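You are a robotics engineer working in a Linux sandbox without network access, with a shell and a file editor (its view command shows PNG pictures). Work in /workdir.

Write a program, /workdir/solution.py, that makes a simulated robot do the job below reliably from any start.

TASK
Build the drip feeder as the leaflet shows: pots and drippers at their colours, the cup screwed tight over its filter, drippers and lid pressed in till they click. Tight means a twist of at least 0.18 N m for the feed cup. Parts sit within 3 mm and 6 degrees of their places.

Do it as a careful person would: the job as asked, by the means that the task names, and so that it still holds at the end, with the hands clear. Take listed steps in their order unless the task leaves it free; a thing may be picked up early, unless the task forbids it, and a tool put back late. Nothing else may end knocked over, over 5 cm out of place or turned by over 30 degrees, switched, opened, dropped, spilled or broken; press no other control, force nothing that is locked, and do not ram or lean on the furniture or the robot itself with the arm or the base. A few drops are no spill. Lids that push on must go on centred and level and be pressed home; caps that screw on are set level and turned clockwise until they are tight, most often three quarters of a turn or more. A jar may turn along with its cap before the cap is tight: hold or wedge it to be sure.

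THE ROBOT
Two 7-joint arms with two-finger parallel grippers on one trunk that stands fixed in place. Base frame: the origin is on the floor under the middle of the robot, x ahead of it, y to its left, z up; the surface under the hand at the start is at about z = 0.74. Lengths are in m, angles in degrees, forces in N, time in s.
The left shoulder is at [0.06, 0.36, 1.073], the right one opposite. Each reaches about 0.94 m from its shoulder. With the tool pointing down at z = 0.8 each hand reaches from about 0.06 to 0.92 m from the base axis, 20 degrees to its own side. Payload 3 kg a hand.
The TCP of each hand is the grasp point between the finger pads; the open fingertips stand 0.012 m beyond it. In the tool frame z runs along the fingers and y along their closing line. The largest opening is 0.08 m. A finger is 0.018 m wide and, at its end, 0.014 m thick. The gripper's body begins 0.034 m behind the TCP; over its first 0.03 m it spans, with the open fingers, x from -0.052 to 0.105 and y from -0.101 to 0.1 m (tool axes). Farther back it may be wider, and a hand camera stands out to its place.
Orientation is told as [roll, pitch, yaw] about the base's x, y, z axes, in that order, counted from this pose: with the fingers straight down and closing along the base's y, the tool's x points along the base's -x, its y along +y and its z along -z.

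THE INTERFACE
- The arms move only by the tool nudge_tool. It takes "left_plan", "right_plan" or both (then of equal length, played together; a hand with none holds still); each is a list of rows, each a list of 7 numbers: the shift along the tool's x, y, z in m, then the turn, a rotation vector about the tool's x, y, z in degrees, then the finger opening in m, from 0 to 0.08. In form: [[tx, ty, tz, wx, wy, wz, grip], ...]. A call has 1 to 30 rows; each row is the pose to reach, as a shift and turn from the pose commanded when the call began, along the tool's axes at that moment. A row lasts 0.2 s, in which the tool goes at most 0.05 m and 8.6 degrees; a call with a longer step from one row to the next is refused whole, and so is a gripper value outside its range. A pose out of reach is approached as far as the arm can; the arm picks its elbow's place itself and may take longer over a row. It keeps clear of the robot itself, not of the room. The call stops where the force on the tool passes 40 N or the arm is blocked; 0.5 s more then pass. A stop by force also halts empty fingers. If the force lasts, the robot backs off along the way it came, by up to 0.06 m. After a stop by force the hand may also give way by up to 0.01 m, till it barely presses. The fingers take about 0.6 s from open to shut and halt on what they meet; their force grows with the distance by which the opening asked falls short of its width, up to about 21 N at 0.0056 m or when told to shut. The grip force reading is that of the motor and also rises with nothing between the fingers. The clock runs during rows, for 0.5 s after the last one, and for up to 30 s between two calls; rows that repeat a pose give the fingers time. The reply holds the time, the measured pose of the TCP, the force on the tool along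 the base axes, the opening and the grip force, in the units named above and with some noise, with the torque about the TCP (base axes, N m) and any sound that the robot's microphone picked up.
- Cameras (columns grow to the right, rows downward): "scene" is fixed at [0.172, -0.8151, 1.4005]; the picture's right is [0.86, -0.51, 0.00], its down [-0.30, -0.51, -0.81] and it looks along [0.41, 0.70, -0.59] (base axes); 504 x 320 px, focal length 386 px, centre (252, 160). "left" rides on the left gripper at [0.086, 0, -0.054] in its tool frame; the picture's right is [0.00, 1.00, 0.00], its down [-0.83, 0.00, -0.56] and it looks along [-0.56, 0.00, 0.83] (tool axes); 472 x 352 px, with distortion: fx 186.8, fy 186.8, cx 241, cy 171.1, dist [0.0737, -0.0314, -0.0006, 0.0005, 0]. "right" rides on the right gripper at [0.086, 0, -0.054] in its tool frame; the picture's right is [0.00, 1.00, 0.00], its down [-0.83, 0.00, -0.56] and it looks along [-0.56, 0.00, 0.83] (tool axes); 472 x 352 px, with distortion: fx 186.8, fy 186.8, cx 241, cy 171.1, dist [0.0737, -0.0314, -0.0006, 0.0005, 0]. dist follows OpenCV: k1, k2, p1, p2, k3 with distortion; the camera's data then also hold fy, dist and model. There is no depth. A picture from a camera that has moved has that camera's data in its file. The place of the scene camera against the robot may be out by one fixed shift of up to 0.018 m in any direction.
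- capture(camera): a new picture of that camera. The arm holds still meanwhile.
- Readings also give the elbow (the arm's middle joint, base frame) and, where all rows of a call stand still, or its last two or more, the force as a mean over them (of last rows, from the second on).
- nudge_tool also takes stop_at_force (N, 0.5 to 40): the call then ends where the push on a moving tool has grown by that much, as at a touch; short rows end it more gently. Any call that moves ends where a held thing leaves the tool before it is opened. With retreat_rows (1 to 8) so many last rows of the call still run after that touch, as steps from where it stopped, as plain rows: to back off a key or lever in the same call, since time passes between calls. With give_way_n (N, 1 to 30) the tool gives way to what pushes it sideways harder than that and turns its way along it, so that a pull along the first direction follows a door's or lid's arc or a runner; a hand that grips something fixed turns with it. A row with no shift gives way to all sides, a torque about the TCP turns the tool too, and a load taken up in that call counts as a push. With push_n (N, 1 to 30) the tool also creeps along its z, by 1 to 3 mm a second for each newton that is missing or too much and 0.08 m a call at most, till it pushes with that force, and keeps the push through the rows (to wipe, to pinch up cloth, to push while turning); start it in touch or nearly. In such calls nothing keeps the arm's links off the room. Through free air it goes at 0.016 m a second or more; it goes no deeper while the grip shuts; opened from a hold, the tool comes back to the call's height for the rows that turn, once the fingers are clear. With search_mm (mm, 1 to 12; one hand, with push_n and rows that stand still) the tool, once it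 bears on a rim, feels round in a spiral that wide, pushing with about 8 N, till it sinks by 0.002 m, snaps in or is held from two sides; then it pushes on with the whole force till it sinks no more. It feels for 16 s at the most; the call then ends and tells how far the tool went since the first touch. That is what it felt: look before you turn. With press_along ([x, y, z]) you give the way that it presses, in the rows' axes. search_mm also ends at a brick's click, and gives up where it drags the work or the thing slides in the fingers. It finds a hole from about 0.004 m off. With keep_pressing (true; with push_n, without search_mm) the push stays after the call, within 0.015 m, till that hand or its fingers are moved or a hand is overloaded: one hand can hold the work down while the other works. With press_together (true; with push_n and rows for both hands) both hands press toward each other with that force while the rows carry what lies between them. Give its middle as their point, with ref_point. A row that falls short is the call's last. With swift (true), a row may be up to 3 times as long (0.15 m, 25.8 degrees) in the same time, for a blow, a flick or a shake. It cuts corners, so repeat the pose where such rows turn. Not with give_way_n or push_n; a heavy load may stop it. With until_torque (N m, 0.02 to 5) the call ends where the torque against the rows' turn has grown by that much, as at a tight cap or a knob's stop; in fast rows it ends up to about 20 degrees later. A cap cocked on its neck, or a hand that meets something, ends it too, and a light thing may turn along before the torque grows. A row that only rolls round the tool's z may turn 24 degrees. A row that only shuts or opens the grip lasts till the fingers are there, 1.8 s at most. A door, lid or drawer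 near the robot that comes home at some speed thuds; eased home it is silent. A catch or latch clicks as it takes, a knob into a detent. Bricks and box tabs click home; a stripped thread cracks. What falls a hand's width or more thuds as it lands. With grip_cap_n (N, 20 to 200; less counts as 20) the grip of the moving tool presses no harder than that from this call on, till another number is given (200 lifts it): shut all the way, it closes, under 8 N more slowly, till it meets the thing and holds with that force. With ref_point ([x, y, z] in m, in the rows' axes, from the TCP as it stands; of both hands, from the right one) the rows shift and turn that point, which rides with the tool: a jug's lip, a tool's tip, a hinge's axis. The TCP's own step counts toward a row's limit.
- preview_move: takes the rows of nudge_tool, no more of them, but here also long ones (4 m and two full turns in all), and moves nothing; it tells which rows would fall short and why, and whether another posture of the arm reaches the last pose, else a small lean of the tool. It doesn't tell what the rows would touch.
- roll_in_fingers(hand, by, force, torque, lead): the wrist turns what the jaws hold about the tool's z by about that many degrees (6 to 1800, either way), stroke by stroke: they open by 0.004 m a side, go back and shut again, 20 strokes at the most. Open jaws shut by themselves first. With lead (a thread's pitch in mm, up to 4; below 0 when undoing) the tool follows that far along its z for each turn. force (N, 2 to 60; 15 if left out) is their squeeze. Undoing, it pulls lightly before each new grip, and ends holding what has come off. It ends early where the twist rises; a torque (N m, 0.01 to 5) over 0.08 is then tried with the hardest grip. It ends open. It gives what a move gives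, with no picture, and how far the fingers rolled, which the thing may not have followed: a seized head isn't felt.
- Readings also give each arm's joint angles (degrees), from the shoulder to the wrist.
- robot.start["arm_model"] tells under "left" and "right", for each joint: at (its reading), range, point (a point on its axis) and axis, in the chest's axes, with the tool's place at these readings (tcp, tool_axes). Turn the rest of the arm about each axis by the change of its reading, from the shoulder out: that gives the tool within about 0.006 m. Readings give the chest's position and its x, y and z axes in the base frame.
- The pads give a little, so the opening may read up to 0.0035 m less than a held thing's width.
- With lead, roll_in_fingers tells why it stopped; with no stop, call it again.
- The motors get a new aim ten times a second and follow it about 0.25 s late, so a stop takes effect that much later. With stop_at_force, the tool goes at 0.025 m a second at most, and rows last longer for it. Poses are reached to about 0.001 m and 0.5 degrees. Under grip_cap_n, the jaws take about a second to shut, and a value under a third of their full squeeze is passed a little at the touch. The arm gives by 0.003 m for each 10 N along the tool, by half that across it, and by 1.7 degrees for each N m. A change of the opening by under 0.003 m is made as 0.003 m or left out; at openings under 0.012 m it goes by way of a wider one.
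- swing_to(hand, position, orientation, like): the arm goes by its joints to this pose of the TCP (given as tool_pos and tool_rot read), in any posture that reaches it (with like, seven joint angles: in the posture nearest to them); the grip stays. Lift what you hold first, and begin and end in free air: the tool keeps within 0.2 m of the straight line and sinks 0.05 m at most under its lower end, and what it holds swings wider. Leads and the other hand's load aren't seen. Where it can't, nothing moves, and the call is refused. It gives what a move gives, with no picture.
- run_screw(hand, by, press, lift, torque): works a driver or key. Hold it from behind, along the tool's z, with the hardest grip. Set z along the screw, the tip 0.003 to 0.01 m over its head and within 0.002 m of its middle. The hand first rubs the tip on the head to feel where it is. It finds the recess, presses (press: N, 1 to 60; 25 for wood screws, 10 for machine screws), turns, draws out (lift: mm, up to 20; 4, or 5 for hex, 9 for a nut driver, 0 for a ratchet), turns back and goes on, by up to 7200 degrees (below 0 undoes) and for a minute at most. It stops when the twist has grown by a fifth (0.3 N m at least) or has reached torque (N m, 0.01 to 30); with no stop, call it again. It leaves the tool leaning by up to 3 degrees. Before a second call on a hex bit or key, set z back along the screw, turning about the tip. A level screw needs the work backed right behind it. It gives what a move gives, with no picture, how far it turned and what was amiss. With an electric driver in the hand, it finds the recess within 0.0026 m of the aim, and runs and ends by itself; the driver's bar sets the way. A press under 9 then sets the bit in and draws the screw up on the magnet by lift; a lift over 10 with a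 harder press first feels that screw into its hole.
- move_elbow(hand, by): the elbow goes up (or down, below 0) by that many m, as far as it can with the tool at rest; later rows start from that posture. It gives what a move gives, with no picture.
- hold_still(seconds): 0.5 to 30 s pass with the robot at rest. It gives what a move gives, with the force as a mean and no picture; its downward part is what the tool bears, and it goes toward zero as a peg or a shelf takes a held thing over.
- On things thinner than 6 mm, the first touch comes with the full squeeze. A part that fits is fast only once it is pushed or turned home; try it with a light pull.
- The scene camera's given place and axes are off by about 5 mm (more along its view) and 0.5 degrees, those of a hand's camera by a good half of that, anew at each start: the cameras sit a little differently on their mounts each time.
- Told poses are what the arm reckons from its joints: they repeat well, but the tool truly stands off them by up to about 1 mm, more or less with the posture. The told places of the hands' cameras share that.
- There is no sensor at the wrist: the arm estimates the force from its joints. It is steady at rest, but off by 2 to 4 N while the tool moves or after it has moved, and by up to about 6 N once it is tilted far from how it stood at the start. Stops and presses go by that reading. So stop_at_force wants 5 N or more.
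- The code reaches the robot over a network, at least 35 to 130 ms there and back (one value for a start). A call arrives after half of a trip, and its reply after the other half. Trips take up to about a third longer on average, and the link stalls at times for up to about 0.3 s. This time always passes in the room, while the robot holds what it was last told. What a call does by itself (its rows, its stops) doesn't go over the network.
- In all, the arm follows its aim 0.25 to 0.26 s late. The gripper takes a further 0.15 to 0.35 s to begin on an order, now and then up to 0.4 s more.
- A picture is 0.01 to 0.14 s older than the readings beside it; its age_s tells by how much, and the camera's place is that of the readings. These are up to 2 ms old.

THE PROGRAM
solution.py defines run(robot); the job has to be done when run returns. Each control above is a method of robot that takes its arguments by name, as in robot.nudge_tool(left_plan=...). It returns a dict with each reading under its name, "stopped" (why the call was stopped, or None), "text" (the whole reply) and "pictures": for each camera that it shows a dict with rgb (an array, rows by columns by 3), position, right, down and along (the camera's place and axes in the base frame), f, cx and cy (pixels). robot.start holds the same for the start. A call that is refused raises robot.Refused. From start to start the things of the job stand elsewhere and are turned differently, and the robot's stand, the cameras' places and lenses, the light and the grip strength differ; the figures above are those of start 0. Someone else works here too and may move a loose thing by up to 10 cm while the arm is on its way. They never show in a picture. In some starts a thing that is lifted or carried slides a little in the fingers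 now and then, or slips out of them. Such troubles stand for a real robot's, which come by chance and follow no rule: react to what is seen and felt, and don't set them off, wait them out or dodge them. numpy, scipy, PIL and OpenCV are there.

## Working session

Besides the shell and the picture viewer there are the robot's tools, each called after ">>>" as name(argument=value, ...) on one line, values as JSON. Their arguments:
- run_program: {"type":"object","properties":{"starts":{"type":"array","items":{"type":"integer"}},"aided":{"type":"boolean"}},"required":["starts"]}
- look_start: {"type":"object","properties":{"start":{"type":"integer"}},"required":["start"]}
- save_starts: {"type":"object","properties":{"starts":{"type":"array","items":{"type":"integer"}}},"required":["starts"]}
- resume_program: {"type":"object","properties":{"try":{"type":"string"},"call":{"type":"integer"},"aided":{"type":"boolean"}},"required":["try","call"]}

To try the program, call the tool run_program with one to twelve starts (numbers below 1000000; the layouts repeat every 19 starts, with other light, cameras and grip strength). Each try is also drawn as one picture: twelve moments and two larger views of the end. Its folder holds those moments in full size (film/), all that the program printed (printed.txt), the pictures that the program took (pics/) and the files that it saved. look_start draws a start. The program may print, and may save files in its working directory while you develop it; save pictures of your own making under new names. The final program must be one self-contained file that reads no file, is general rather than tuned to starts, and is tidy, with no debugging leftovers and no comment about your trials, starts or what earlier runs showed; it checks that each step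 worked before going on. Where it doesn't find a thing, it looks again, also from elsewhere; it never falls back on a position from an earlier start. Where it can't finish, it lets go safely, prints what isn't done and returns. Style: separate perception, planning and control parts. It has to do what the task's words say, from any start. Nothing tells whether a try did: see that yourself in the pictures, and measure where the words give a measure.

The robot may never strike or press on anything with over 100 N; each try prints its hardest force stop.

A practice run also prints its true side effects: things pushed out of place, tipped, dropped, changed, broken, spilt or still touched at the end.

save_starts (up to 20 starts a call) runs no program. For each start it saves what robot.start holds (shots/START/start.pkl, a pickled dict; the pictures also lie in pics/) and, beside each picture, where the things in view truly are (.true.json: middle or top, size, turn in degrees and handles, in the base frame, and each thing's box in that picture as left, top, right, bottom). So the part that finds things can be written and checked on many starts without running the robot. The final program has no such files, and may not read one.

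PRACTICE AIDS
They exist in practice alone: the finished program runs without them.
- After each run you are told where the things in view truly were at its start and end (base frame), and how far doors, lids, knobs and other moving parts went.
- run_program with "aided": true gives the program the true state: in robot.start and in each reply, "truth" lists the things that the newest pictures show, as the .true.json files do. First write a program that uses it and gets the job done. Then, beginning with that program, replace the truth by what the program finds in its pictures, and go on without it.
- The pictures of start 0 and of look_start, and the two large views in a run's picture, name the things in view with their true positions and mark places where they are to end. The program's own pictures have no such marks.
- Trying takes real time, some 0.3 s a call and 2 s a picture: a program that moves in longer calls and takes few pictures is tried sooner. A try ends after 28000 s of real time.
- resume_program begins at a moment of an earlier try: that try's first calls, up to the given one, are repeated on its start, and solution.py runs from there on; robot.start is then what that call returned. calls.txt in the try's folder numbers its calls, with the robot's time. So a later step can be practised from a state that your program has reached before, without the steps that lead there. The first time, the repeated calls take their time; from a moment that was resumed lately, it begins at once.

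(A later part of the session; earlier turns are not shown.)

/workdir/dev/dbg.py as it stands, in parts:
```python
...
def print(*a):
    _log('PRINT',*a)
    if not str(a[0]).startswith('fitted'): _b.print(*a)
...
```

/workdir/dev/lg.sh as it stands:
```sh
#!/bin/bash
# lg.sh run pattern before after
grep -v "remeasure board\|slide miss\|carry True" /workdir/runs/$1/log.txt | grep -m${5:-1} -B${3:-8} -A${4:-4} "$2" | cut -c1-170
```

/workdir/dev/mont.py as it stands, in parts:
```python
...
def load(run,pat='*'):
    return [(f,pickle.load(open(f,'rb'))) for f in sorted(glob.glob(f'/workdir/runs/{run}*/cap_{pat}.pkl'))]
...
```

>>> run_program(starts=[74,75,76,77,78,79,80,81,82,83], aided=true)

```text
start 74: the program ran to its end; ended at 834 s after 470 calls; force stops 0; side effects: none; picture: runs/027_start74/film.png
truly, at the start (base frame, m): red seedling pot middle [0.56, -0.37, 0.787], turned -90.0 degrees; green seedling pot middle [0.514, 0.101, 0.787], turned 43.0 degrees; yellow seedling pot middle [0.373, 0.107, 0.778], turned -2.0 degrees; blue feed rail middle [0.753, -0.15, 0.766], turned -90.0 degrees; feed filter middle [0.644, 0.172, 0.764], turned 77.0 degrees; red dripper middle [0.649, 0.095, 0.757], turned -143.0 degrees; green dripper middle [0.468, -0.407, 0.748], turned 69.0 degrees; yellow dripper middle [0.666, -0.394, 0.757], turned 104.0 degrees; feed cup middle [0.667, -0.474, 0.794], turned -118.0 degrees; orange cup lid middle [0.767, 0.155, 0.763], turned 1.0 degrees; feeder stand middle [0.606, -0.15, 0.807], turned -90.0 degrees; feeder board middle [0.66, -0.15, 0.756], turned -90.0 degrees
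truly, at the end (base frame, m): red seedling pot middle [0.582, -0.065, 0.795], turned -90.0 degrees; green seedling pot middle [0.582, -0.15, 0.795], turned 144.0 degrees; yellow seedling pot middle [0.583, -0.235, 0.795], turned -155.0 degrees; blue feed rail middle [0.631, -0.15, 0.87], turned -90.0 degrees; red dripper middle [0.598, -0.065, 0.87], turned -56.0 degrees; green dripper middle [0.598, -0.15, 0.87], turned -27.0 degrees; yellow dripper middle [0.598, -0.235, 0.87], turned -140.0 degrees; feed cup middle [0.657, -0.15, 0.92], turned 138.0 degrees; orange cup lid middle [0.656, -0.15, 0.972], turned -73.0 degrees
filter: it is no longer where it was

start 75: the program ran to its end; ended at 933 s after 525 calls; force stops 0; side effects: none; picture: runs/027_start75/film.png
truly, at the start (base frame, m): red seedling pot middle [0.372, -0.046, 0.778], turned -6.0 degrees; green seedling pot middle [0.58, 0.267, 0.787], turned -36.0 degrees; yellow seedling pot middle [0.517, 0.37, 0.787], turned 35.0 degrees; blue feed rail middle [0.753, 0.05, 0.766], turned -90.0 degrees; feed filter middle [0.699, 0.395, 0.764], turned -150.0 degrees; red dripper middle [0.636, 0.358, 0.757], turned -12.0 degrees; green dripper middle [0.577, -0.232, 0.757], turned 53.0 degrees; yellow dripper middle [0.675, -0.195, 0.757], turned -177.0 degrees; feed cup middle [0.645, -0.25, 0.794], turned -90.0 degrees; orange cup lid middle [0.72, 0.28, 0.763], turned -90.0 degrees; feeder stand middle [0.606, 0.05, 0.807], turned -90.0 degrees; feeder board middle [0.66, 0.05, 0.756], turned -90.0 degrees; feeder leaflet middle [0.929, 0.318, 0.873], turned -91.0 degrees
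truly, at the end (base frame, m): red seedling pot middle [0.582, 0.136, 0.795], turned 137.0 degrees; green seedling pot middle [0.582, 0.05, 0.795], turned -37.0 degrees; yellow seedling pot middle [0.583, -0.035, 0.795], turned 100.0 degrees; blue feed rail middle [0.631, 0.05, 0.87], turned -90.0 degrees; red dripper middle [0.598, 0.135, 0.87], turned -60.0 degrees; green dripper middle [0.598, 0.05, 0.87], turned -109.0 degrees; yellow dripper middle [0.598, -0.035, 0.87], turned -86.0 degrees; feed cup middle [0.657, 0.05, 0.92], turned -164.0 degrees; orange cup lid middle [0.656, 0.05, 0.972], turned -30.0 degrees; muslin middle [0.597, -0.543, 0.757], its own corners [[0.703, -0.479, 0.741], [0.662, -0.585, 0.741], [0.624, -0.685, 0.761], [0.45, -0.472, 0.741]], 38% lying open
green dripper: there is no room for the hand

start 76: the program ran to its end; ended at 905 s after 522 calls; force stops 0; side effects: none; picture: runs/027_start76/film.png
truly, at the start (base frame, m): red seedling pot middle [0.517, -0.384, 0.787], turned 25.0 degrees; green seedling pot middle [0.58, 0.111, 0.787], turned -153.0 degrees; yellow seedling pot middle [0.562, 0.278, 0.765], turned -143.0 degrees; blue feed rail middle [0.753, -0.15, 0.766], turned -90.0 degrees; feed filter middle [0.632, 0.204, 0.764], turned -119.0 degrees; red dripper middle [0.657, 0.118, 0.757], turned -177.0 degrees; green dripper middle [0.494, -0.455, 0.748], turned -144.0 degrees; yellow dripper middle [0.614, -0.342, 0.757], turned 127.0 degrees; feed cup middle [0.675, -0.473, 0.794], turned 149.0 degrees; orange cup lid middle [0.764, 0.103, 0.763], turned 28.0 degrees; feeder leaflet middle [0.929, 0.14, 0.873], turned -89.0 degrees; feeder stand middle [0.607, -0.15, 0.807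], turned -90.0 degrees; feeder board middle [0.66, -0.15, 0.756], turned -90.0 degrees
truly, at the end (base frame, m): red seedling pot middle [0.582, -0.064, 0.795], turned -34.0 degrees; green seedling pot middle [0.583, -0.149, 0.795], turned -44.0 degrees; yellow seedling pot middle [0.583, -0.236, 0.795], turned -177.0 degrees; blue feed rail middle [0.631, -0.15, 0.87], turned -90.0 degrees; red dripper middle [0.598, -0.065, 0.87], turned -73.0 degrees; green dripper middle [0.598, -0.15, 0.87], turned -134.0 degrees; yellow dripper middle [0.598, -0.235, 0.87], turned -141.0 degrees; feed cup middle [0.657, -0.15, 0.92], turned 60.0 degrees; orange cup lid middle [0.656, -0.15, 0.972], turned -45.0 degrees
yellow pot: it stuck 15 mm over its seat

start 77: the program ran to its end; ended at 840 s after 482 calls; force stops 0; side effects: none; picture: runs/027_start77/film.png
truly, at the start (base frame, m): red seedling pot middle [0.531, -0.328, 0.787], turned -34.0 degrees; green seedling pot middle [0.56, 0.12, 0.787], turned -90.0 degrees; yellow seedling pot middle [0.528, 0.244, 0.787], turned 144.0 degrees; blue feed rail middle [0.753, -0.1, 0.766], turned -90.0 degrees; feed filter middle [0.624, 0.242, 0.764], turned -36.0 degrees; red dripper middle [0.686, 0.181, 0.757], turned 3.0 degrees; green dripper middle [0.471, -0.414, 0.748], turned 176.0 degrees; yellow dripper middle [0.677, -0.339, 0.757], turned 80.0 degrees; feed cup middle [0.617, -0.451, 0.794], turned -61.0 degrees; orange cup lid middle [0.741, 0.149, 0.763], turned -91.0 degrees; feeder leaflet middle [0.922, 0.16, 0.873], turned -90.0 degrees; feeder stand middle [0.607, -0.1, 0.807], turned -90.0 degrees; feeder board middle [0.66, -0.1, 0.756], turned -90.0 degrees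; muslin middle [0.597, -0.693, 0.757], its own corners [[0.703, -0.629, 0.741], [0.662, -0.735, 0.741], [0.624, -0.835, 0.761], [0.45, -0.622, 0.741]], 38% lying open
truly, at the end (base frame, m): red seedling pot middle [0.583, -0.015, 0.795], turned -96.0 degrees; green seedling pot middle [0.581, -0.099, 0.795], turned 148.0 degrees; yellow seedling pot middle [0.582, -0.185, 0.795], turned -2.0 degrees; blue feed rail middle [0.631, -0.1, 0.87], turned -90.0 degrees; red dripper middle [0.598, -0.015, 0.87], turned -17.0 degrees; green dripper middle [0.598, -0.1, 0.87], turned -119.0 degrees; yellow dripper middle [0.598, -0.185, 0.87], turned -79.0 degrees; feed cup middle [0.657, -0.1, 0.92], turned -132.0 degrees; orange cup lid middle [0.656, -0.1, 0.972], turned 105.0 degrees; muslin middle [0.597, -0.693, 0.757], its own corners [[0.703, -0.629, 0.741], [0.662, -0.735, 0.741], [0.624, -0.835, 0.761], [0.45, -0.622, 0.741]], 38% lying open

start 78: the program ran to its end; ended at 1102 s after 641 calls; force stops 0; side effects: none; picture: runs/027_start78/film.png
truly, at the start (base frame, m): red seedling pot middle [0.543, -0.245, 0.766], turned -116.0 degrees; green seedling pot middle [0.66, 0.22, 0.787], turned -90.0 degrees; yellow seedling pot middle [0.549, 0.327, 0.765], turned 88.0 degrees; blue feed rail middle [0.853, 0.0, 0.766], turned -90.0 degrees; feed filter middle [0.776, 0.306, 0.764], turned 38.0 degrees; red dripper middle [0.762, 0.237, 0.757], turned 13.0 degrees; green dripper middle [0.593, -0.317, 0.748], turned -141.0 degrees; yellow dripper middle [0.706, -0.205, 0.757], turned 115.0 degrees; feed cup middle [0.768, -0.307, 0.794], turned 59.0 degrees; orange cup lid middle [0.863, 0.215, 0.763], turned 150.0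 degrees; feeder stand middle [0.706, 0.0, 0.807], turned -90.0 degrees; feeder board middle [0.76, 0.0, 0.756], turned -90.0 degrees; muslin middle [0.697, -0.593, 0.757], its own corners [[0.803, -0.529, 0.741], [0.762, -0.635, 0.741], [0.724, -0.735, 0.761], [0.55, -0.522, 0.741]], 38% lying open
truly, at the end (base frame, m): red seedling pot middle [0.682, 0.084, 0.795], turned 29.0 degrees; green seedling pot middle [0.683, -0.001, 0.795], turned -121.0 degrees; yellow seedling pot middle [0.682, -0.086, 0.795], turned -86.0 degrees; blue feed rail middle [0.731, 0.0, 0.87], turned -90.0 degrees; red dripper middle [0.698, 0.085, 0.87], turned 10.0 degrees; green dripper middle [0.698, 0.0, 0.87], turned -146.0 degrees; yellow dripper middle [0.698, -0.085, 0.87], turned -137.0 degrees; feed cup middle [0.757, 0.0, 0.92], turned -54.0 degrees; orange cup lid middle [0.756, 0.0, 0.972], turned 69.0 degrees
red dripper: there is no room for the hand
red dripper: it stuck 12 mm over its seat
red dripper: it stuck 13 mm over its seat
yellow dripper: there is no room for the hand

start 79: the program ran to its end; ended at 824 s after 472 calls; force stops 0; side effects: none; picture: runs/027_start79/film.png
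truly, at the start (base frame, m): red seedling pot middle [0.71, -0.32, 0.787], turned -90.0 degrees; green seedling pot middle [0.638, 0.097, 0.778], turned 16.0 degrees; yellow seedling pot middle [0.671, 0.201, 0.787], turned -69.0 degrees; blue feed rail middle [0.913, -0.302, 0.766], turned -94.0 degrees; feed filter middle [0.784, 0.248, 0.764], turned -111.0 degrees; red dripper middle [0.792, 0.181, 0.757], turned 170.0 degrees; green dripper middle [0.599, -0.351, 0.748], turned -173.0 degrees; yellow dripper middle [0.814, -0.303, 0.757], turned 38.0 degrees; feed cup middle [0.806, -0.442, 0.794], turned 81.0 degrees; orange cup lid middle [0.864, 0.157, 0.763], turned -54.0 degrees; feeder stand middle [0.757, -0.1, 0.807], turned -90.0 degrees; feeder board middle [0.81, -0.1, 0.756], turned -90.0 degrees
truly, at the end (base frame, m): red seedling pot middle [0.733, -0.014, 0.795], turned 177.0 degrees; green seedling pot middle [0.733, -0.099, 0.795], turned 120.0 degrees; yellow seedling pot middle [0.734, -0.184, 0.795], turned 139.0 degrees; blue feed rail middle [0.782, -0.099, 0.87], turned -90.0 degrees; red dripper middle [0.749, -0.014, 0.87], turned -15.0 degrees; green dripper middle [0.749, -0.099, 0.87], turned 175.0 degrees; yellow dripper middle [0.749, -0.184, 0.87], turned -138.0 degrees; feed cup middle [0.808, -0.099, 0.92], turned -63.0 degrees; orange cup lid middle [0.807, -0.099, 0.972], turned -84.0 degrees

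start 80: the program ran to its end; ended at 1262 s after 705 calls; force stops 0; side effects: none; picture: runs/027_start80/film.png
truly, at the start (base frame, m): red seedling pot middle [0.527, -0.23, 0.778], turned -111.0 degrees; green seedling pot middle [0.593, 0.186, 0.778], turned 86.0 degrees; yellow seedling pot middle [0.721, 0.327, 0.778], turned -89.0 degrees; blue feed rail middle [0.903, -0.1, 0.766], turned -90.0 degrees; feed filter middle [0.822, 0.286, 0.755], turned 17.0 degrees; red dripper middle [0.814, 0.12, 0.757], turned 12.0 degrees; green dripper middle [0.71, -0.429, 0.757], turned 88.0 degrees; yellow dripper middle [0.808, -0.336, 0.757], turned 135.0 degrees; feed cup middle [0.791, -0.411, 0.794], turned -105.0 degrees; orange cup lid middle [0.872, 0.178, 0.763], turned -96.0 degrees; feeder stand middle [0.757, -0.1, 0.807], turned -90.0 degrees
truly, at the end (base frame, m): red seedling pot middle [0.732, -0.014, 0.795], turned 175.0 degrees; green seedling pot middle [0.733, -0.099, 0.795], turned -170.0 degrees; yellow seedling pot middle [0.732, -0.185, 0.795], turned 64.0 degrees; blue feed rail middle [0.781, -0.1, 0.87], turned -90.0 degrees; red dripper middle [0.748, -0.015, 0.87], turned -6.0 degrees; green dripper middle [0.748, -0.1, 0.87], turned 109.0 degrees; yellow dripper middle [0.748, -0.185, 0.87], turned -169.0 degrees; feed cup middle [0.807, -0.1, 0.92], turned 121.0 degrees; orange cup lid middle [0.806, -0.1, 0.972], turned -123.0 degrees
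green dripper: it slipped out of the fingers
yellow dripper: it slipped out of the fingers
yellow dripper: it slipped out of the fingers
yellow dripper: it slipped out of the fingers
filter: there is no room for the hand
filter: there is no room for the hand

start 81: the program ran to its end; ended at 1002 s after 565 calls; force stops 0; side effects: none; picture: runs/027_start81/film.png
truly, at the start (base frame, m): red seedling pot middle [0.664, -0.295, 0.787], turned 171.0 degrees; green seedling pot middle [0.66, 0.17, 0.787], turned -90.0 degrees; yellow seedling pot middle [0.681, 0.266, 0.787], turned 174.0 degrees; blue feed rail middle [0.853, -0.212, 0.766], turned -91.0 degrees; feed filter middle [0.809, 0.231, 0.764], turned 12.0 degrees; red dripper middle [0.807, 0.169, 0.757], turned 116.0 degrees; green dripper middle [0.654, -0.434, 0.748], turned 114.0 degrees; yellow dripper middle [0.74, -0.27, 0.773], turned -90.0 degrees; feed cup middle [0.783, -0.451, 0.785], turned -29.0 degrees; orange cup lid middle [0.848, 0.07, 0.763], turned -161.0 degrees
truly, at the end (base frame, m): red seedling pot middle [0.683, 0.035, 0.795], turned 85.0 degrees; green seedling pot middle [0.682, -0.051, 0.795], turned -180.0 degrees; yellow seedling pot middle [0.682, -0.134, 0.795], turned -132.0 degrees; blue feed rail middle [0.731, -0.05, 0.87], turned -90.0 degrees; red dripper middle [0.698, 0.035, 0.87], turned -56.0 degrees; green dripper middle [0.698, -0.05, 0.87], turned -150.0 degrees; yellow dripper middle [0.698, -0.135, 0.87], turned -78.0 degrees; feed cup middle [0.757, -0.05, 0.92], turned -146.0 degrees; orange cup lid middle [0.756, -0.05, 0.972], turned -171.0 degrees
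yellow pot: it stuck 17 mm over its seat
rail: the grasp failed, -0 mm short and 0 mm wide
rail: it is no longer where it was

start 82: the program ran to its end; ended at 1187 s after 700 calls; force stops 0; side effects: none; picture: runs/027_start82/film.png
truly, at the start (base frame, m): red seedling pot middle [0.613, -0.168, 0.787], turned 89.0 degrees; green seedling pot middle [0.615, 0.266, 0.787], turned -113.0 degrees; yellow seedling pot middle [0.537, 0.401, 0.765], turned 87.0 degrees; blue feed rail middle [0.853, 0.05, 0.766], turned -90.0 degrees; feed filter middle [0.732, 0.408, 0.764], turned -25.0 degrees; red dripper middle [0.775, 0.25, 0.757], turned -73.0 degrees; green dripper middle [0.586, -0.279, 0.764], turned -88.0 degrees; yellow dripper middle [0.717, -0.188, 0.757], turned -107.0 degrees; feed cup middle [0.783, -0.264, 0.794], turned 145.0 degrees; orange cup lid middle [0.834, 0.318, 0.763], turned -85.0 degrees; feeder stand middle [0.706, 0.05, 0.807], turned -90.0 degrees; feeder board middle [0.76, 0.05, 0.756], turned -90.0 degrees
truly, at the end (base frame, m): red seedling pot middle [0.681, 0.135, 0.795], turned -152.0 degrees; green seedling pot middle [0.683, 0.05, 0.795], turned -173.0 degrees; yellow seedling pot middle [0.681, -0.034, 0.795], turned -32.0 degrees; blue feed rail middle [0.731, 0.05, 0.87], turned -90.0 degrees; red dripper middle [0.698, 0.135, 0.87], turned -33.0 degrees; green dripper middle [0.698, 0.05, 0.87], turned -86.0 degrees; yellow dripper middle [0.698, -0.035, 0.87], turned -167.0 degrees; feed cup middle [0.757, 0.05, 0.92], turned 161.0 degrees; orange cup lid middle [0.756, 0.05, 0.972], turned -38.0 degrees
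yellow pot: it stuck 14 mm over its seat
yellow pot: it stuck 14 mm over its seat
rail: there is no room for the hand
cup: it slipped out of the fingers

start 83: the program ran to its end; ended at 824 s after 516 calls; force stops 0; side effects: none; picture: runs/027_start83/film.png
truly, at the start (base frame, m): red seedling pot middle [0.638, -0.224, 0.787], turned -76.0 degrees; green seedling pot middle [0.66, 0.22, 0.787], turned -90.0 degrees; yellow seedling pot middle [0.556, 0.35, 0.778], turned 35.0 degrees; blue feed rail middle [0.853, 0.0, 0.766], turned -90.0 degrees; feed filter middle [0.73, 0.338, 0.764], turned -85.0 degrees; red dripper middle [0.733, 0.191, 0.757], turned -112.0 degrees; green dripper middle [0.569, -0.336, 0.748], turned 113.0 degrees; yellow dripper middle [0.73, -0.189, 0.757], turned -108.0 degrees; feed cup middle [0.778, -0.296, 0.794], turned 134.0 degrees; orange cup lid middle [0.844, 0.283, 0.763], turned 97.0 degrees; feeder stand middle [0.706, 0.0, 0.807], turned -90.0 degrees
truly, at the end (base frame, m): red seedling pot middle [0.682, 0.084, 0.795], turned 118.0 degrees; green seedling pot middle [0.682, 0.001, 0.795], turned 105.0 degrees; yellow seedling pot middle [0.682, -0.084, 0.795], turned 97.0 degrees; blue feed rail middle [0.452, -0.222, 0.756], turned -34.0 degrees; feed filter middle [0.73, 0.338, 0.764], turned -85.0 degrees; red dripper middle [0.479, -0.15, 0.748], turned 87.0 degrees; green dripper middle [0.569, -0.336, 0.748], turned 113.0 degrees; yellow dripper middle [0.73, -0.189, 0.757], turned -108.0 degrees; feed cup middle [0.778, -0.296, 0.794], turned 134.0 degrees; orange cup lid middle [0.844, 0.283, 0.763], turned 97.0 degrees
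green pot: it is no longer where it was
red dripper: it stuck 12 mm over its seat
red dripper: it stuck 13 mm over its seat
red dripper: the rail is not seen where it was
red dripper: the rail is not seen where it was
red dripper: the rail is not seen where it was
red dripper: the rail is not seen where it was
red dripper: the rail is not seen where it was
the red dripper could not be fitted; not done: red dripper, green dripper, yellow dripper, filter, cup, lid
```

```bash
cd /workdir; awk '/PLAN red dripper/{f=1} f' runs/027_start83/log.txt | grep -v "remeasure board\|carry True" | cut -c1-170 | head -48; echo; dev/lg.sh 027_start78 "stuck 12" 16 18
```

```text
[211 323s] PLAN red dripper NONE 0.7s
[211 323s] SWEEP red dripper ('left', np.float64(1.8), '[777.5,178.0,768.4]', '[-0.15,-0.27,-0.95]', '[-41.5,11.1,0.0]') 14.1s
[220 344s]   settle red dripper 0.81 0.0 [-2.3,3.6,0.9] ERR[-0.2,2.0,0.7] tilt 77.0/77
[221 347s]       slide miss [0.3,-0.1,-0.1] [0.13,-0.12,0.07] 12.0
[222 351s]       slide miss [-0.2,0.3,-0.1] [0.13,-0.12,-0.03] 7.0
[223 354s]     nudge 8.0 [0.7486, 0.1894, 0.7714] [1.2, 0.9, -0.1] 0.0 stopped in row 11 (left hand): TOUCH
[224 355s]       slide miss [-0.1,-0.5,-0.6] [0.0,-0.1,-0.07]
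[225 357s]       slide miss [-0.7,-0.8,-1.3] [-0.0,0.0,0.1]
[226 358s]       slide miss [0.3,0.1,-0.3] [-0.0,0.0,0.0]
[227 360s]       slide miss [0.2,0.4,-0.1] [-0.0,0.0,0.1]
[237 370s]  search red dripper 0.84 [0.729,0.192,0.757] 77 ERR[2.3,-0.4,-0.2] tilt 77.0/77
[237 370s] PLAN red dripper NONE 0.3s
[237 370s] SWEEP red dripper ('left', np.float64(1.5), '[771.0,180.4,768.3]', '[0.15,-0.27,-0.95]', '[-75.3,20.2,0.0]') 11.0s
[244 390s]   settle red dripper 0.77 0.0 [-1.7,3.6,0.9] ERR[0.6,3.1,0.6] tilt 77.0/77
[245 392s]       slide miss [-0.3,0.1,0.1] [-0.07,0.22,-0.3] 12.0
[246 396s]       slide miss [-0.2,-0.1,0.3] [-0.07,0.22,-0.3] 7.0
[247 400s]     nudge 8.0 [0.7442, 0.191, 0.7724] [1.7, -1.0, 2.3] 0.0 stopped in row 13 (left hand): TOUCH
[248 401s]       slide miss [0.2,0.6,-1.9] [0.0,0.0,-0.1]
[249 402s]       slide miss [0.1,-0.9,-1.2] [0.0,0.0,-0.1]
[250 404s]       slide miss [-0.3,-0.8,-0.6] [-0.0,0.0,-0.0]
[251 406s]       slide miss [-0.7,-1.0,-1.1] [-0.0,0.0,-0.0]
[252 407s]       slide miss [0.5,-0.1,0.4] [-0.0,0.0,-0.0]
[262 418s]  search red dripper 0.85 [0.724,0.197,0.757] 77 ERR[1.6,-0.9,0.0] tilt 77.0/77
[262 418s] PLAN red dripper NONE 0.6s
[262 418s] SWEEP red dripper ('left', np.float64(1.6), '[761.3,186.9,768.6]', '[0.15,-0.27,-0.95]', '[-75.3,20.2,0.0]') 7.6s
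[269 434s]   settle red dripper 0.87 0.0 [-1.8,2.9,0.0] ERR[-0.2,1.9,0.0] tilt 77.0/77
[270 437s]       slide miss [-0.2,0.3,0.0] [-0.08,0.03,-0.05] 12.0
[271 441s]       slide miss [-0.2,0.2,0.2] [-0.08,0.03,-0.05] 7.0
[272 445s]     nudge 8.0 [0.7337, 0.1971, 0.771] [1.1, -1.0, 1.4] 0.0 stopped in row 13 (left hand): TOUCH
[273 446s]       slide miss [-0.6,-0.7,-2.6] [0.31,0.38,-0.01]
[274 447s]       slide miss [0.5,0.4,0.9] [-0.0,-0.0,0.0]
[275 449s]       slide miss [0.3,0.7,0.3] [-0.0,-0.0,0.0]
[276 450s]       slide miss [0.2,0.9,0.2] [-0.0,-0.0,0.0]
[286 462s]  search red dripper 0.85 [0.718,0.2,0.757] 77 ERR[1.3,-0.2,-0.2] tilt 77.0/77
[286 462s] PLAN red dripper left c11.3 tilt20 lean90 w13/27 final=False 9.6s
[294 478s]   settle red dripper 0.88 0.0 [-0.6,-0.5,0.8] ERR[0.7,-0.7,0.6] tilt 77.0/77
[295 481s]       slide miss [-0.1,-0.0,0.4] [0.24,0.06,0.15] 12.0
[297 482s]   settle red dripper 0.83 0.0 [-0.4,0.1,0.7] ERR[0.3,-0.6,1.3] tilt 77.0/77
[298 483s]       slide miss [0.4,-0.1,-0.3] [0.23,0.06,0.24] 12.0
[299 487s]       slide miss [0.1,-0.2,0.2] [0.23,0.06,0.24] 8.0
[301 490s]       slide miss [-0.2,0.2,0.4] [-0.0,-0.0,-0.0]
[302 491s]       slide miss [-0.1,0.0,0.0] [-0.0,-0.0,-0.0]
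[309 502s]   held red dripper shares [0.83,0.86] d [0.4,-0.5,-0.5] [1.3,0.1,-0.9] ERR[-1.3,1.5,0.6] tilt 78.4/79
[310 504s]       slide miss [-0.1,0.2,-0.3] [0.06,-0.14,0.1] 12.0
[311 507s]       slide miss [0.3,-0.0,-0.6] [0.06,-0.14,0.1] 12.0
[312 509s]       slide miss [0.4,0.1,2.0] [0.06,-0.14,0.1] 7.0
[314 512s]       slide miss [0.5,0.0,-0.1] [0.07,0.07,0.0]
[315 514s]       slide miss [0.1,-0.3,-0.2] [0.0,-0.0,0.0]

[238 376s]   settle red dripper 0.68 0.0 [-2.7,0.6,-0.1] ERR[-2.8,-1.5,-0.4] tilt 77.0/77
[238 376s]     gone filter False 0.82 [-2.9,0.6,0.6] ERR[-2.7,-1.1,0.3] tilt 0.6/0
[241 380s]   settle red dripper 0.59 0.0 [0.7,-0.4,1.1] ERR[-2.2,-1.9,0.7] tilt 77.0/77
[252 401s]   held red dripper shares [0.73,0.85] d [1.7,-0.2,-0.8] [1.2,0.1,-0.4] ERR[1.0,-1.6,0.7] tilt 78.3/81
[255 408s]     nudge 7.0 [0.4899, 0.1074, 0.7709] [-0.9, 1.7, 1.4] 0.013 stopped in row 6 (left hand): TOUCH
[260 413s]   settle red dripper 0.86 0.0 [0.0,-1.6,-0.5] ERR[-0.5,-2.2,0.6] tilt 77.0/77
[260 413s] PLAN red dripper left c4.2 tilt37 lean40 w21/35 final=True 5.8s
[266 424s]   settle red dripper 0.88 0.0 [-1.3,1.8,-0.2] ERR[-1.7,-0.4,0.4] tilt 77.0/77
[269 427s]   settle red dripper 0.86 0.0 [0.1,0.0,0.1] ERR[-1.6,-0.4,0.5] tilt 77.0/77
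[280 448s]   held red dripper shares [0.57,0.66] d [0.4,-0.8,-0.3] [0.9,0.3,-0.6] ERR[-0.5,-3.3,0.0] tilt 1.3/3
[280 448s]   remeasure rail True 0.7 0.67 [-2.0,-1.2,-0.3] [0.0,0.3,-0.0] ERR[-0.6,-1.2,0.3] tilt 1.0/1
[283 452s]   held red dripper shares [0.55,0.69] d [1.8,-0.1,-2.2] [0.3,-1.8,-0.2] ERR[0.5,-0.3,1.3] tilt 1.0/2
[283 452s]   remeasure rail True 0.6 0.52 [-0.1,-0.6,0.2] [-0.3,0.1,0.1] ERR[-0.7,-1.6,0.5] tilt 0.9/1
[285 456s]     dip [697.0,83.2,925.2] 0.3 -3.5 [-1.1, 2.5, 0.1] [0.25, 0.07, 0.3]
[286 457s]     nudge 7.0 [0.6974, 0.0836, 0.9199] [-3.4, 2.0, 0.9] 0.021 stopped in row 4 (left hand): TOUCH
[287 461s]     nudge 12.0 [0.6969, 0.0842, 0.9103] [-2.4, 4.9, 1.9] 0.021 stopped in row 15 (left hand): TOUCH
[287 461s] PRINT red dripper: it stuck 12 mm over its seat
[294 469s]   held red dripper shares [0.57,0.52] d [1.5,0.3,1.1] [-0.4,0.1,0.3] ERR[0.2,-1.5,1.4] tilt 1.2/9
[294 469s]   remeasure rail True 0.69 0.69 [-0.3,0.2,-0.4] [0.2,0.2,0.0] ERR[-0.9,-1.4,0.0] tilt 0.7/1
[297 473s]   held red dripper shares [0.59,0.6] d [1.1,0.0,-0.7] [-0.1,0.6,0.1] ERR[1.3,-1.3,0.4] tilt 1.6/8
[297 473s]   remeasure rail True 0.59 0.53 [-0.3,-0.4,-0.1] [-0.1,-0.1,0.1] ERR[-1.2,-1.8,-0.0] tilt 0.8/1
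[299 477s]     dip [694.8,82.2,926.8] 0.2 -3.5 [-1.9, 2.1, 0.5] [0.13, -0.1, 0.34]
[300 478s]     nudge 7.0 [0.6953, 0.0826, 0.9196] [-1.9, 2.6, 1.7] 0.021 stopped in row 5 (left hand): TOUCH
[301 481s]     nudge 12.0 [0.6952, 0.0835, 0.9132] [-1.4, 5.4, 3.0] 0.021 stopped in row 13 (left hand): TOUCH
[301 481s] PRINT red dripper: it stuck 13 mm over its seat
[310 495s]   held red dripper shares [0.63,0.81] d [-1.2,-0.1,1.3] [0.2,11.8,-0.2] ERR[0.6,-2.4,0.2] tilt 51.3/50
[318 508s]   settle red dripper 0.13 0.1 [-7.4,2.3,-0.3] ERR[3.8,-15.2,11.2] tilt 44.0/77
[319 510s]   posture off left [12.0,-2.0,19.0,139.0,4.0,46.0,29.0] [25.0,-2.0,6.0,139.0,3.0,46.0,29.0]
[324 515s]   posture off left [12.0,-3.0,20.0,141.0,7.0,43.0,76.0] [25.0,-3.0,6.0,141.0,6.0,43.0,76.0]
[327 517s]  search red dripper 0.86 [0.458,0.128,0.749] 77 ERR[-0.7,-0.4,0.6] tilt 77.0/77
[327 517s] PLAN red dripper left c4.3 tilt37 lean40 w21/35 final=True 6.6s
[332 528s]   settle red dripper 0.87 0.0 [1.2,-0.8,-0.2] ERR[0.4,-1.3,0.5] tilt 77.0/77
[335 531s]   settle red dripper 0.86 0.0 [0.0,0.0,0.2] ERR[0.5,-1.2,0.7] tilt 77.0/77
[346 550s]   held red dripper shares [0.72,0.71] d [0.8,-0.0,1.7] [-0.0,-0.3,0.1] ERR[-0.1,-2.2,0.7] tilt 0.6/2
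[346 550s]   remeasure rail True 0.77 0.61 [0.5,0.8,0.4] [-0.1,0.0,-0.3] ERR[-0.7,-1.1,0.4] tilt 0.7/1
```

View /workdir/runs/027_start83/film.png

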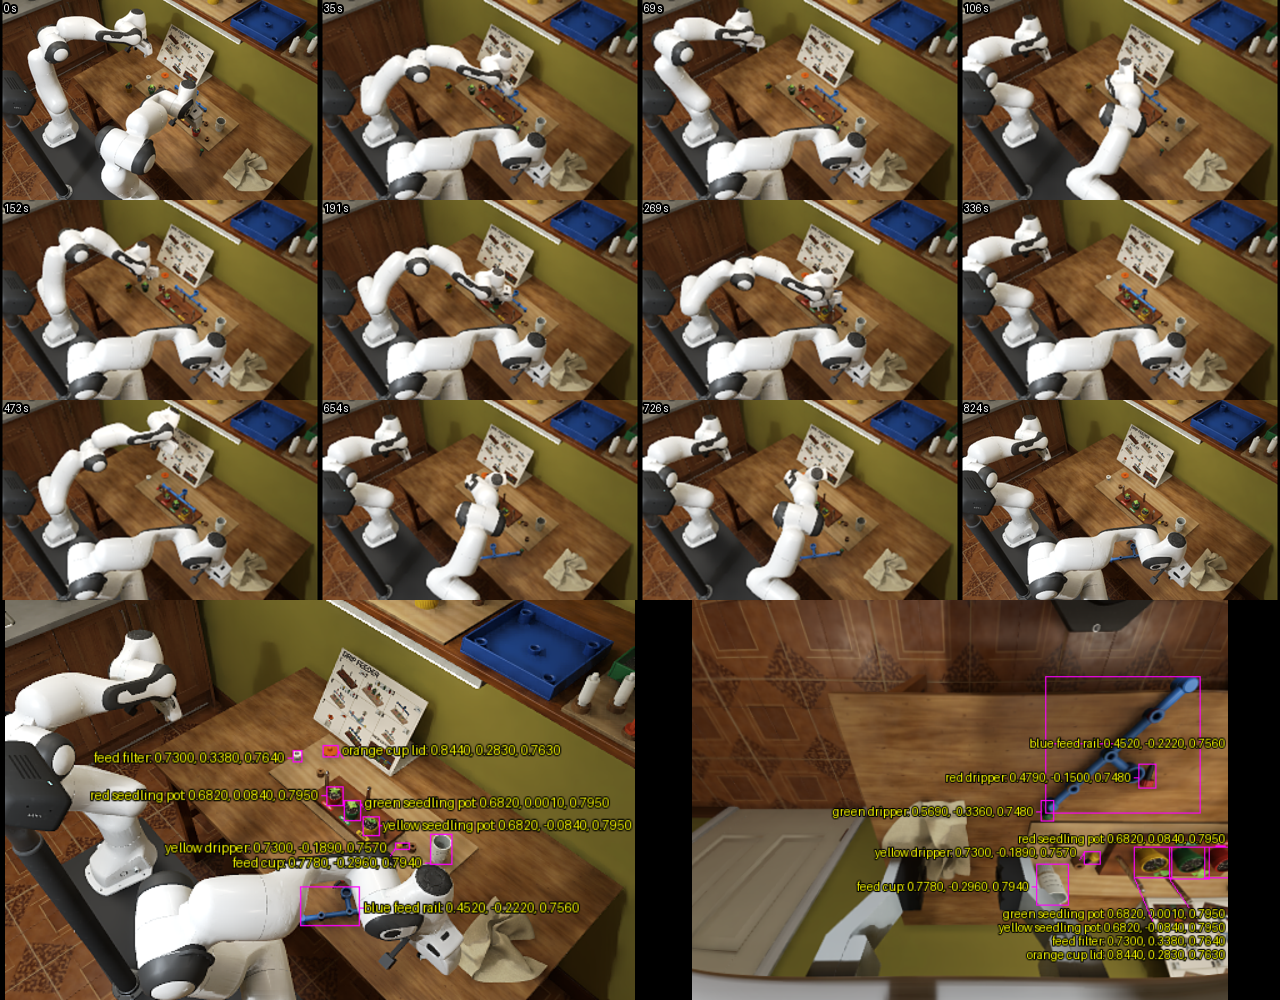

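```bash
cd /workdir; awk '/^\[31[6-9] /{f=1} f' runs/027_start83/log.txt | grep -v "remeasure board" | cut -c1-150 | head -62; python3 - <<'E'
import pickle
d=pickle.load(open('/workdir/runs/027_start83/rec.pkl','rb'))
for e in d['rec']:
    if e['kind']=='held' and 'dripper' in e['name']:
        t=e['truth']; print(e['views'],[(k[:12],v['centre'],v.get('tilt')) for k,v in t.items() if 'rail' in k or 'red drip' in k])
E
```

```text
[317 515s]   settle red dripper 0.9 0.0 [-6.2,5.8,-0.8] ERR[-1.0,0.5,0.6] tilt 77.0/77
[317 515s] PLAN red dripper left c4.3 tilt37 lean40 w21/35 final=True 4.9s
[323 525s]   settle red dripper 0.9 0.0 [3.2,-1.1,0.3] ERR[2.2,-0.5,0.8] tilt 77.0/77
[324 528s]       slide miss [-0.1,-0.1,0.4] [0.08,-0.24,-0.17] 12.0
[326 529s]   settle red dripper 0.88 0.0 [-0.1,-0.0,0.2] ERR[2.1,-0.6,1.0] tilt 77.0/77
[327 530s]       slide miss [0.0,-0.0,0.3] [0.08,-0.25,-0.31] 12.0
[328 534s]       slide miss [-0.3,-0.5,-0.3] [0.13,-0.18,0.13] 8.0
[330 537s]       slide miss [0.0,0.4,0.0] [0.0,-0.0,-0.0]
[331 538s]       slide miss [-0.3,0.2,0.2] [0.0,-0.0,-0.0]
[332 540s]       carry True [0.489,0.124,0.92] [-0.0,-0.0,-0.0,0.0,-0.0,0.0,0.0]
[333 545s]       carry True [0.603,0.09,0.957] [-6.0,1.0,6.0,0.0,-3.0,-1.0,2.0]
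[334 549s]       carry True [0.698,0.087,0.984] [-12.0,3.0,17.0,1.0,-11.0,-3.0,6.0]
[337 551s]   held red dripper shares [0.76,0.77] d [2.1,0.0,0.5] [-0.2,-0.1,0.2] ERR[0.9,3.5,-0.5] tilt 1.1/1
[337 551s]   remeasure rail True 0.76 0.69 [1.6,4.6,-0.8] [0.0,0.1,0.0] ERR[0.3,4.2,-0.3] tilt 0.8/1
[338 554s]       slide miss [-0.1,-0.4,0.3] [-0.0,-0.21,0.11] 12.0
[340 555s]   held red dripper shares [0.76,0.77] d [0.1,-0.0,-0.1] [-0.1,-0.1,0.1] ERR[0.6,4.3,-0.5] tilt 1.2/1
[340 555s]   remeasure rail True 0.65 0.58 [-0.3,0.1,0.1] [-0.1,-0.1,-0.0] ERR[-0.0,4.3,-0.2] tilt 0.9/1
[341 556s]       slide miss [0.2,-0.4,0.4] [-0.04,-0.21,0.11] 12.0
[342 559s]       slide miss [-0.3,-0.8,0.3] [-0.13,-0.16,0.11]
[342 559s]     dip [699.0,91.3,925.5] 0.3 -3.5 [1.9, -0.1, -0.3] [-0.06, 0.32, 0.2]
[343 561s]     nudge 7.0 [0.6996, 0.0905, 0.91] [2.0, 0.0, -0.9] 0.0205 stopped in row 7 (left hand): TOUCH
[344 563s]     nudge 12.0 [0.6995, 0.0907, 0.9101] [4.5, -2.2, 0.0] 0.0205 stopped in row 8 (left hand): TOUCH
[344 563s] PRINT red dripper: it stuck 12 mm over its seat
[345 564s]       slide miss [-0.8,0.1,-0.9] [-0.06,0.3,0.01]
[346 566s]       slide miss [-0.4,0.4,-0.7] [-0.06,0.3,0.01]
[347 568s]       carry True [0.697,0.092,0.984] [-13.0,2.0,15.0,1.0,-9.0,-3.0,5.0]
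[350 570s]   held red dripper shares [0.64,0.7] d [-0.6,-0.2,0.9] [0.1,-0.4,-0.1] ERR[-1.0,3.3,-1.0] tilt 0.7/5
[350 570s]   remeasure rail True 0.77 0.58 [-1.0,-0.9,-0.1] [0.1,-0.0,0.1] ERR[-1.0,3.4,-0.4] tilt 0.9/1
[351 573s]       slide miss [-0.6,0.6,-1.0] [-0.02,0.18,-0.25] 12.0
[353 574s]   held red dripper shares [0.64,0.75] d [-1.1,0.1,0.7] [-0.1,-0.4,0.1] ERR[0.0,2.5,-0.6] tilt 1.0/5
[353 574s]   remeasure rail True 0.69 0.37 [-0.2,1.4,0.1] [0.4,-0.0,-0.2] ERR[-1.2,4.6,-0.3] tilt 0.9/1
[354 575s]       slide miss [-1.0,0.7,-0.7] [-0.16,0.18,-0.13] 12.0
[355 578s]       slide miss [-0.6,-0.2,-0.5] [-0.26,0.11,-0.07]
[355 578s]     dip [696.9,93.8,926.5] -0.5 -3.5 [1.4, -1.7, 2.8] [-0.04, 0.02, 0.28]
[356 580s]     nudge 7.0 [0.6971, 0.094, 0.9129] [2.1, -1.0, 0.0] 0.0208 stopped in row 7 (left hand): TOUCH
[357 582s]     nudge 12.0 [0.6971, 0.0939, 0.9128] [2.0, -0.5, -0.4] 0.0208 stopped in row 8 (left hand): TOUCH
[357 582s] PRINT red dripper: it stuck 13 mm over its seat
[358 584s]       slide miss [-1.2,0.4,-0.4] [0.1,0.08,-0.06]
[359 585s]       slide miss [-0.9,0.4,-0.4] [0.1,0.08,-0.06]
[361 593s]       carry True [0.495,-0.135,0.92] [4.0,-1.0,-5.0,-0.0,2.0,2.0,-1.0]
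[362 595s]       carry True [0.495,-0.134,0.842] [3.0,-1.0,-4.0,-0.0,3.0,2.0,-2.0]
[365 597s]   held red dripper shares [0.45,0.89] d [-0.9,-0.0,-0.1] [0.3,-12.1,-0.3] ERR[1.9,-0.1,2.3] tilt 64.9/66
[366 600s]       slide miss [-2.3,1.5,-0.4] [0.12,-0.06,0.07] 12.0
[367 601s]       slide miss [0.5,-0.1,-0.4] [0.12,-0.06,0.07] 12.0
[368 603s]       slide miss [0.1,0.3,-0.3] [0.12,-0.06,0.07] 12.0
[369 605s]     nudge 7.0 [0.4974, -0.1349, 0.7555] [1.7, 0.5, 0.3] 0.0208 stopped in row 6 (left hand): TOUCH
[371 608s]       slide miss [0.3,0.3,-0.8] [-0.05,-0.05,0.08]
[372 609s]       slide miss [0.1,0.1,-0.7] [-0.05,-0.05,0.08]
[374 610s]   settle red dripper 0.83 0.0 [2.0,-0.9,-2.0] ERR[1.7,-0.7,0.3] tilt 77.0/77
[374 610s] PLAN red dripper right c4.3 tilt37 lean40 w21/35 final=True 4.0s
[383 626s]   settle red dripper 0.86 0.0 [-2.8,-0.6,0.4] ERR[-1.2,-1.3,0.7] tilt 77.0/77
[384 628s]       slide miss [0.4,-0.3,-0.4] [-0.01,0.13,0.12] 12.0
[386 629s]   settle red dripper 0.83 0.0 [-0.1,0.1,0.4] ERR[-1.2,-1.2,1.1] tilt 77.0/77
[387 630s]       slide miss [0.6,-0.4,-0.7] [-0.01,0.12,-0.16] 12.0
[388 634s]       slide miss [0.5,0.1,0.6] [-0.01,0.12,-0.16] 8.0
[390 637s]       slide miss [0.3,0.1,0.2] [-0.0,-0.0,-0.0]
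[391 639s]       slide miss [0.4,0.2,0.2] [-0.0,-0.0,-0.0]
[392 640s]       carry True [0.496,-0.136,0.92] [-0.0,0.0,0.0,-0.0,-0.0,0.0,0.0]
[393 643s]       carry True [0.588,0.02,0.914] [-1.0,0.0,1.0,-0.0,-1.0,-0.0,1.0]
[394 646s]       carry True [0.695,0.086,0.984] [-4.0,1.0,4.0,1.0,-7.0,-1.0,5.0]
[397 648s]   held red dripper shares [0.83,0.82] d [-0.5,-0.1,-0.4] [-0.0,-0.1,0.0] ERR[-0.9,-1.1,0.3] tilt 1.2/1
[397 648s]   remeasure rail False 0.17 0.07 [0.8,0.3,0.1] [0.2,0.1,0.2] ERR[277.8,226.6,113.7] tilt 0.9/5
[308] [('blue feed ra', [0.731, 0.0, 0.87], 1), ('red dripper', [0.481, 0.102, 0.833], 79)]
[336] [('blue feed ra', [0.731, 0.0, 0.87], 1), ('red dripper', [0.697, 0.085, 0.961], 1)]
[339] [('blue feed ra', [0.731, 0.0, 0.87], 1), ('red dripper', [0.698, 0.088, 0.912], 1)]
[349] [('blue feed ra', [0.731, 0.0, 0.87], 1), ('red dripper', [0.698, 0.088, 0.961], 5)]
[352] [('blue feed ra', [0.731, 0.0, 0.87], 1), ('red dripper', [0.696, 0.088, 0.911], 5)]
[364] [('blue feed ra', [0.452, -0.222, 0.756], 5), ('red dripper', [0.48, -0.149, 0.831], 66)]
[396] [('blue feed ra', [0.452, -0.222, 0.756], 5), ('red dripper', [0.697, 0.091, 0.963], 1)]
[399] [('blue feed ra', [0.452, -0.222, 0.756], 5), ('red dripper', [0.697, 0.091, 0.913], 1)]
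[406] [('blue feed ra', [0.452, -0.222, 0.756], 5), ('red dripper', [0.697, 0.091, 0.963], 1)]
[409] [('blue feed ra', [0.452, -0.222, 0.756], 5), ('red dripper', [0.698, 0.091, 0.913], 1)]
[418] [('blue feed ra', [0.452, -0.222, 0.756], 5), ('red dripper', [0.479, -0.15, 0.833], 78)]
[444] [('blue feed ra', [0.452, -0.222, 0.756], 5), ('red dripper', [0.697, 0.091, 0.963], 0)]
[447] [('blue feed ra', [0.452, -0.222, 0.756], 5), ('red dripper', [0.697, 0.091, 0.913], 1)]
[454] [('blue feed ra', [0.452, -0.222, 0.756], 5), ('red dripper', [0.697, 0.091, 0.963], 1)]
[457] [('blue feed ra', [0.452, -0.222, 0.756], 5), ('red dripper', [0.697, 0.091, 0.913], 1)]
[466] [('blue feed ra', [0.452, -0.222, 0.756], 5), ('red dripper', [0.479, -0.15, 0.833], 78)]
[492] [('blue feed ra', [0.452, -0.222, 0.756], 5), ('red dripper', [0.697, 0.09, 0.963], 1)]
[495] [('blue feed ra', [0.452, -0.222, 0.756], 5), ('red dripper', [0.698, 0.09, 0.913], 1)]
[504] [('blue feed ra', [0.452, -0.222, 0.756], 5), ('red dripper', [0.479, -0.15, 0.833], 77)]
```

```bash
cd /workdir; ls; ls dev dev/parts; wc -l dev/parts/*; cat dev/mk.sh
```

```text
__pycache__
dev
pics
runs
shots
solution.py
start0
view
dev:
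_lib.py
ba.py
base.py
c1.py
c2.py
cal005.pkl
colours.pkl
data.py
dbg.py
dips.py
dips2.py
dump.py
e1.py
e2.py
e3.py
e4.py
e5.py
e6.py
e7.py
e8.py
e_.py
ed.py
exp.py
expB.py
expC.py
fm.py
found.pkl
ins.py
kin.py
lg.sh
m2.py
m3.py
meas.py
mini.py
mk.sh
model8.py
mont.py
o1.txt
ov.py
parts
r1.py
r2.py
r3.py
r4.py
r5.py
r6.py
r7.py
r8.py
r9.py
rp.py
s1.py
sf.py
t1.py
t2.py
t3.out
t3.py
t4.py
t5.py
t6.py
t7.py
t8.py
t9.py
x1.py

dev/parts:
p0_head.py
p1_geometry.py
p2_models.py
p3_view.py
p4_fit.py
p4_search.py
p4_world.py
p5_arm.py
p6_plan.py
p7_control.py
p8_job.py
    34 dev/parts/p0_head.py
   186 dev/parts/p1_geometry.py
   219 dev/parts/p2_models.py
   105 dev/parts/p3_view.py
   146 dev/parts/p4_fit.py
   201 dev/parts/p4_search.py
   104 dev/parts/p4_world.py
   151 dev/parts/p5_arm.py
   302 dev/parts/p6_plan.py
   231 dev/parts/p7_control.py
   449 dev/parts/p8_job.py
  2128 total
#!/bin/bash
cd /workdir; cat dev/parts/p*.py > solution.py; [ "$1" = final ] || cat dev/dbg.py >> solution.py; python3 -m py_compile solution.py
```

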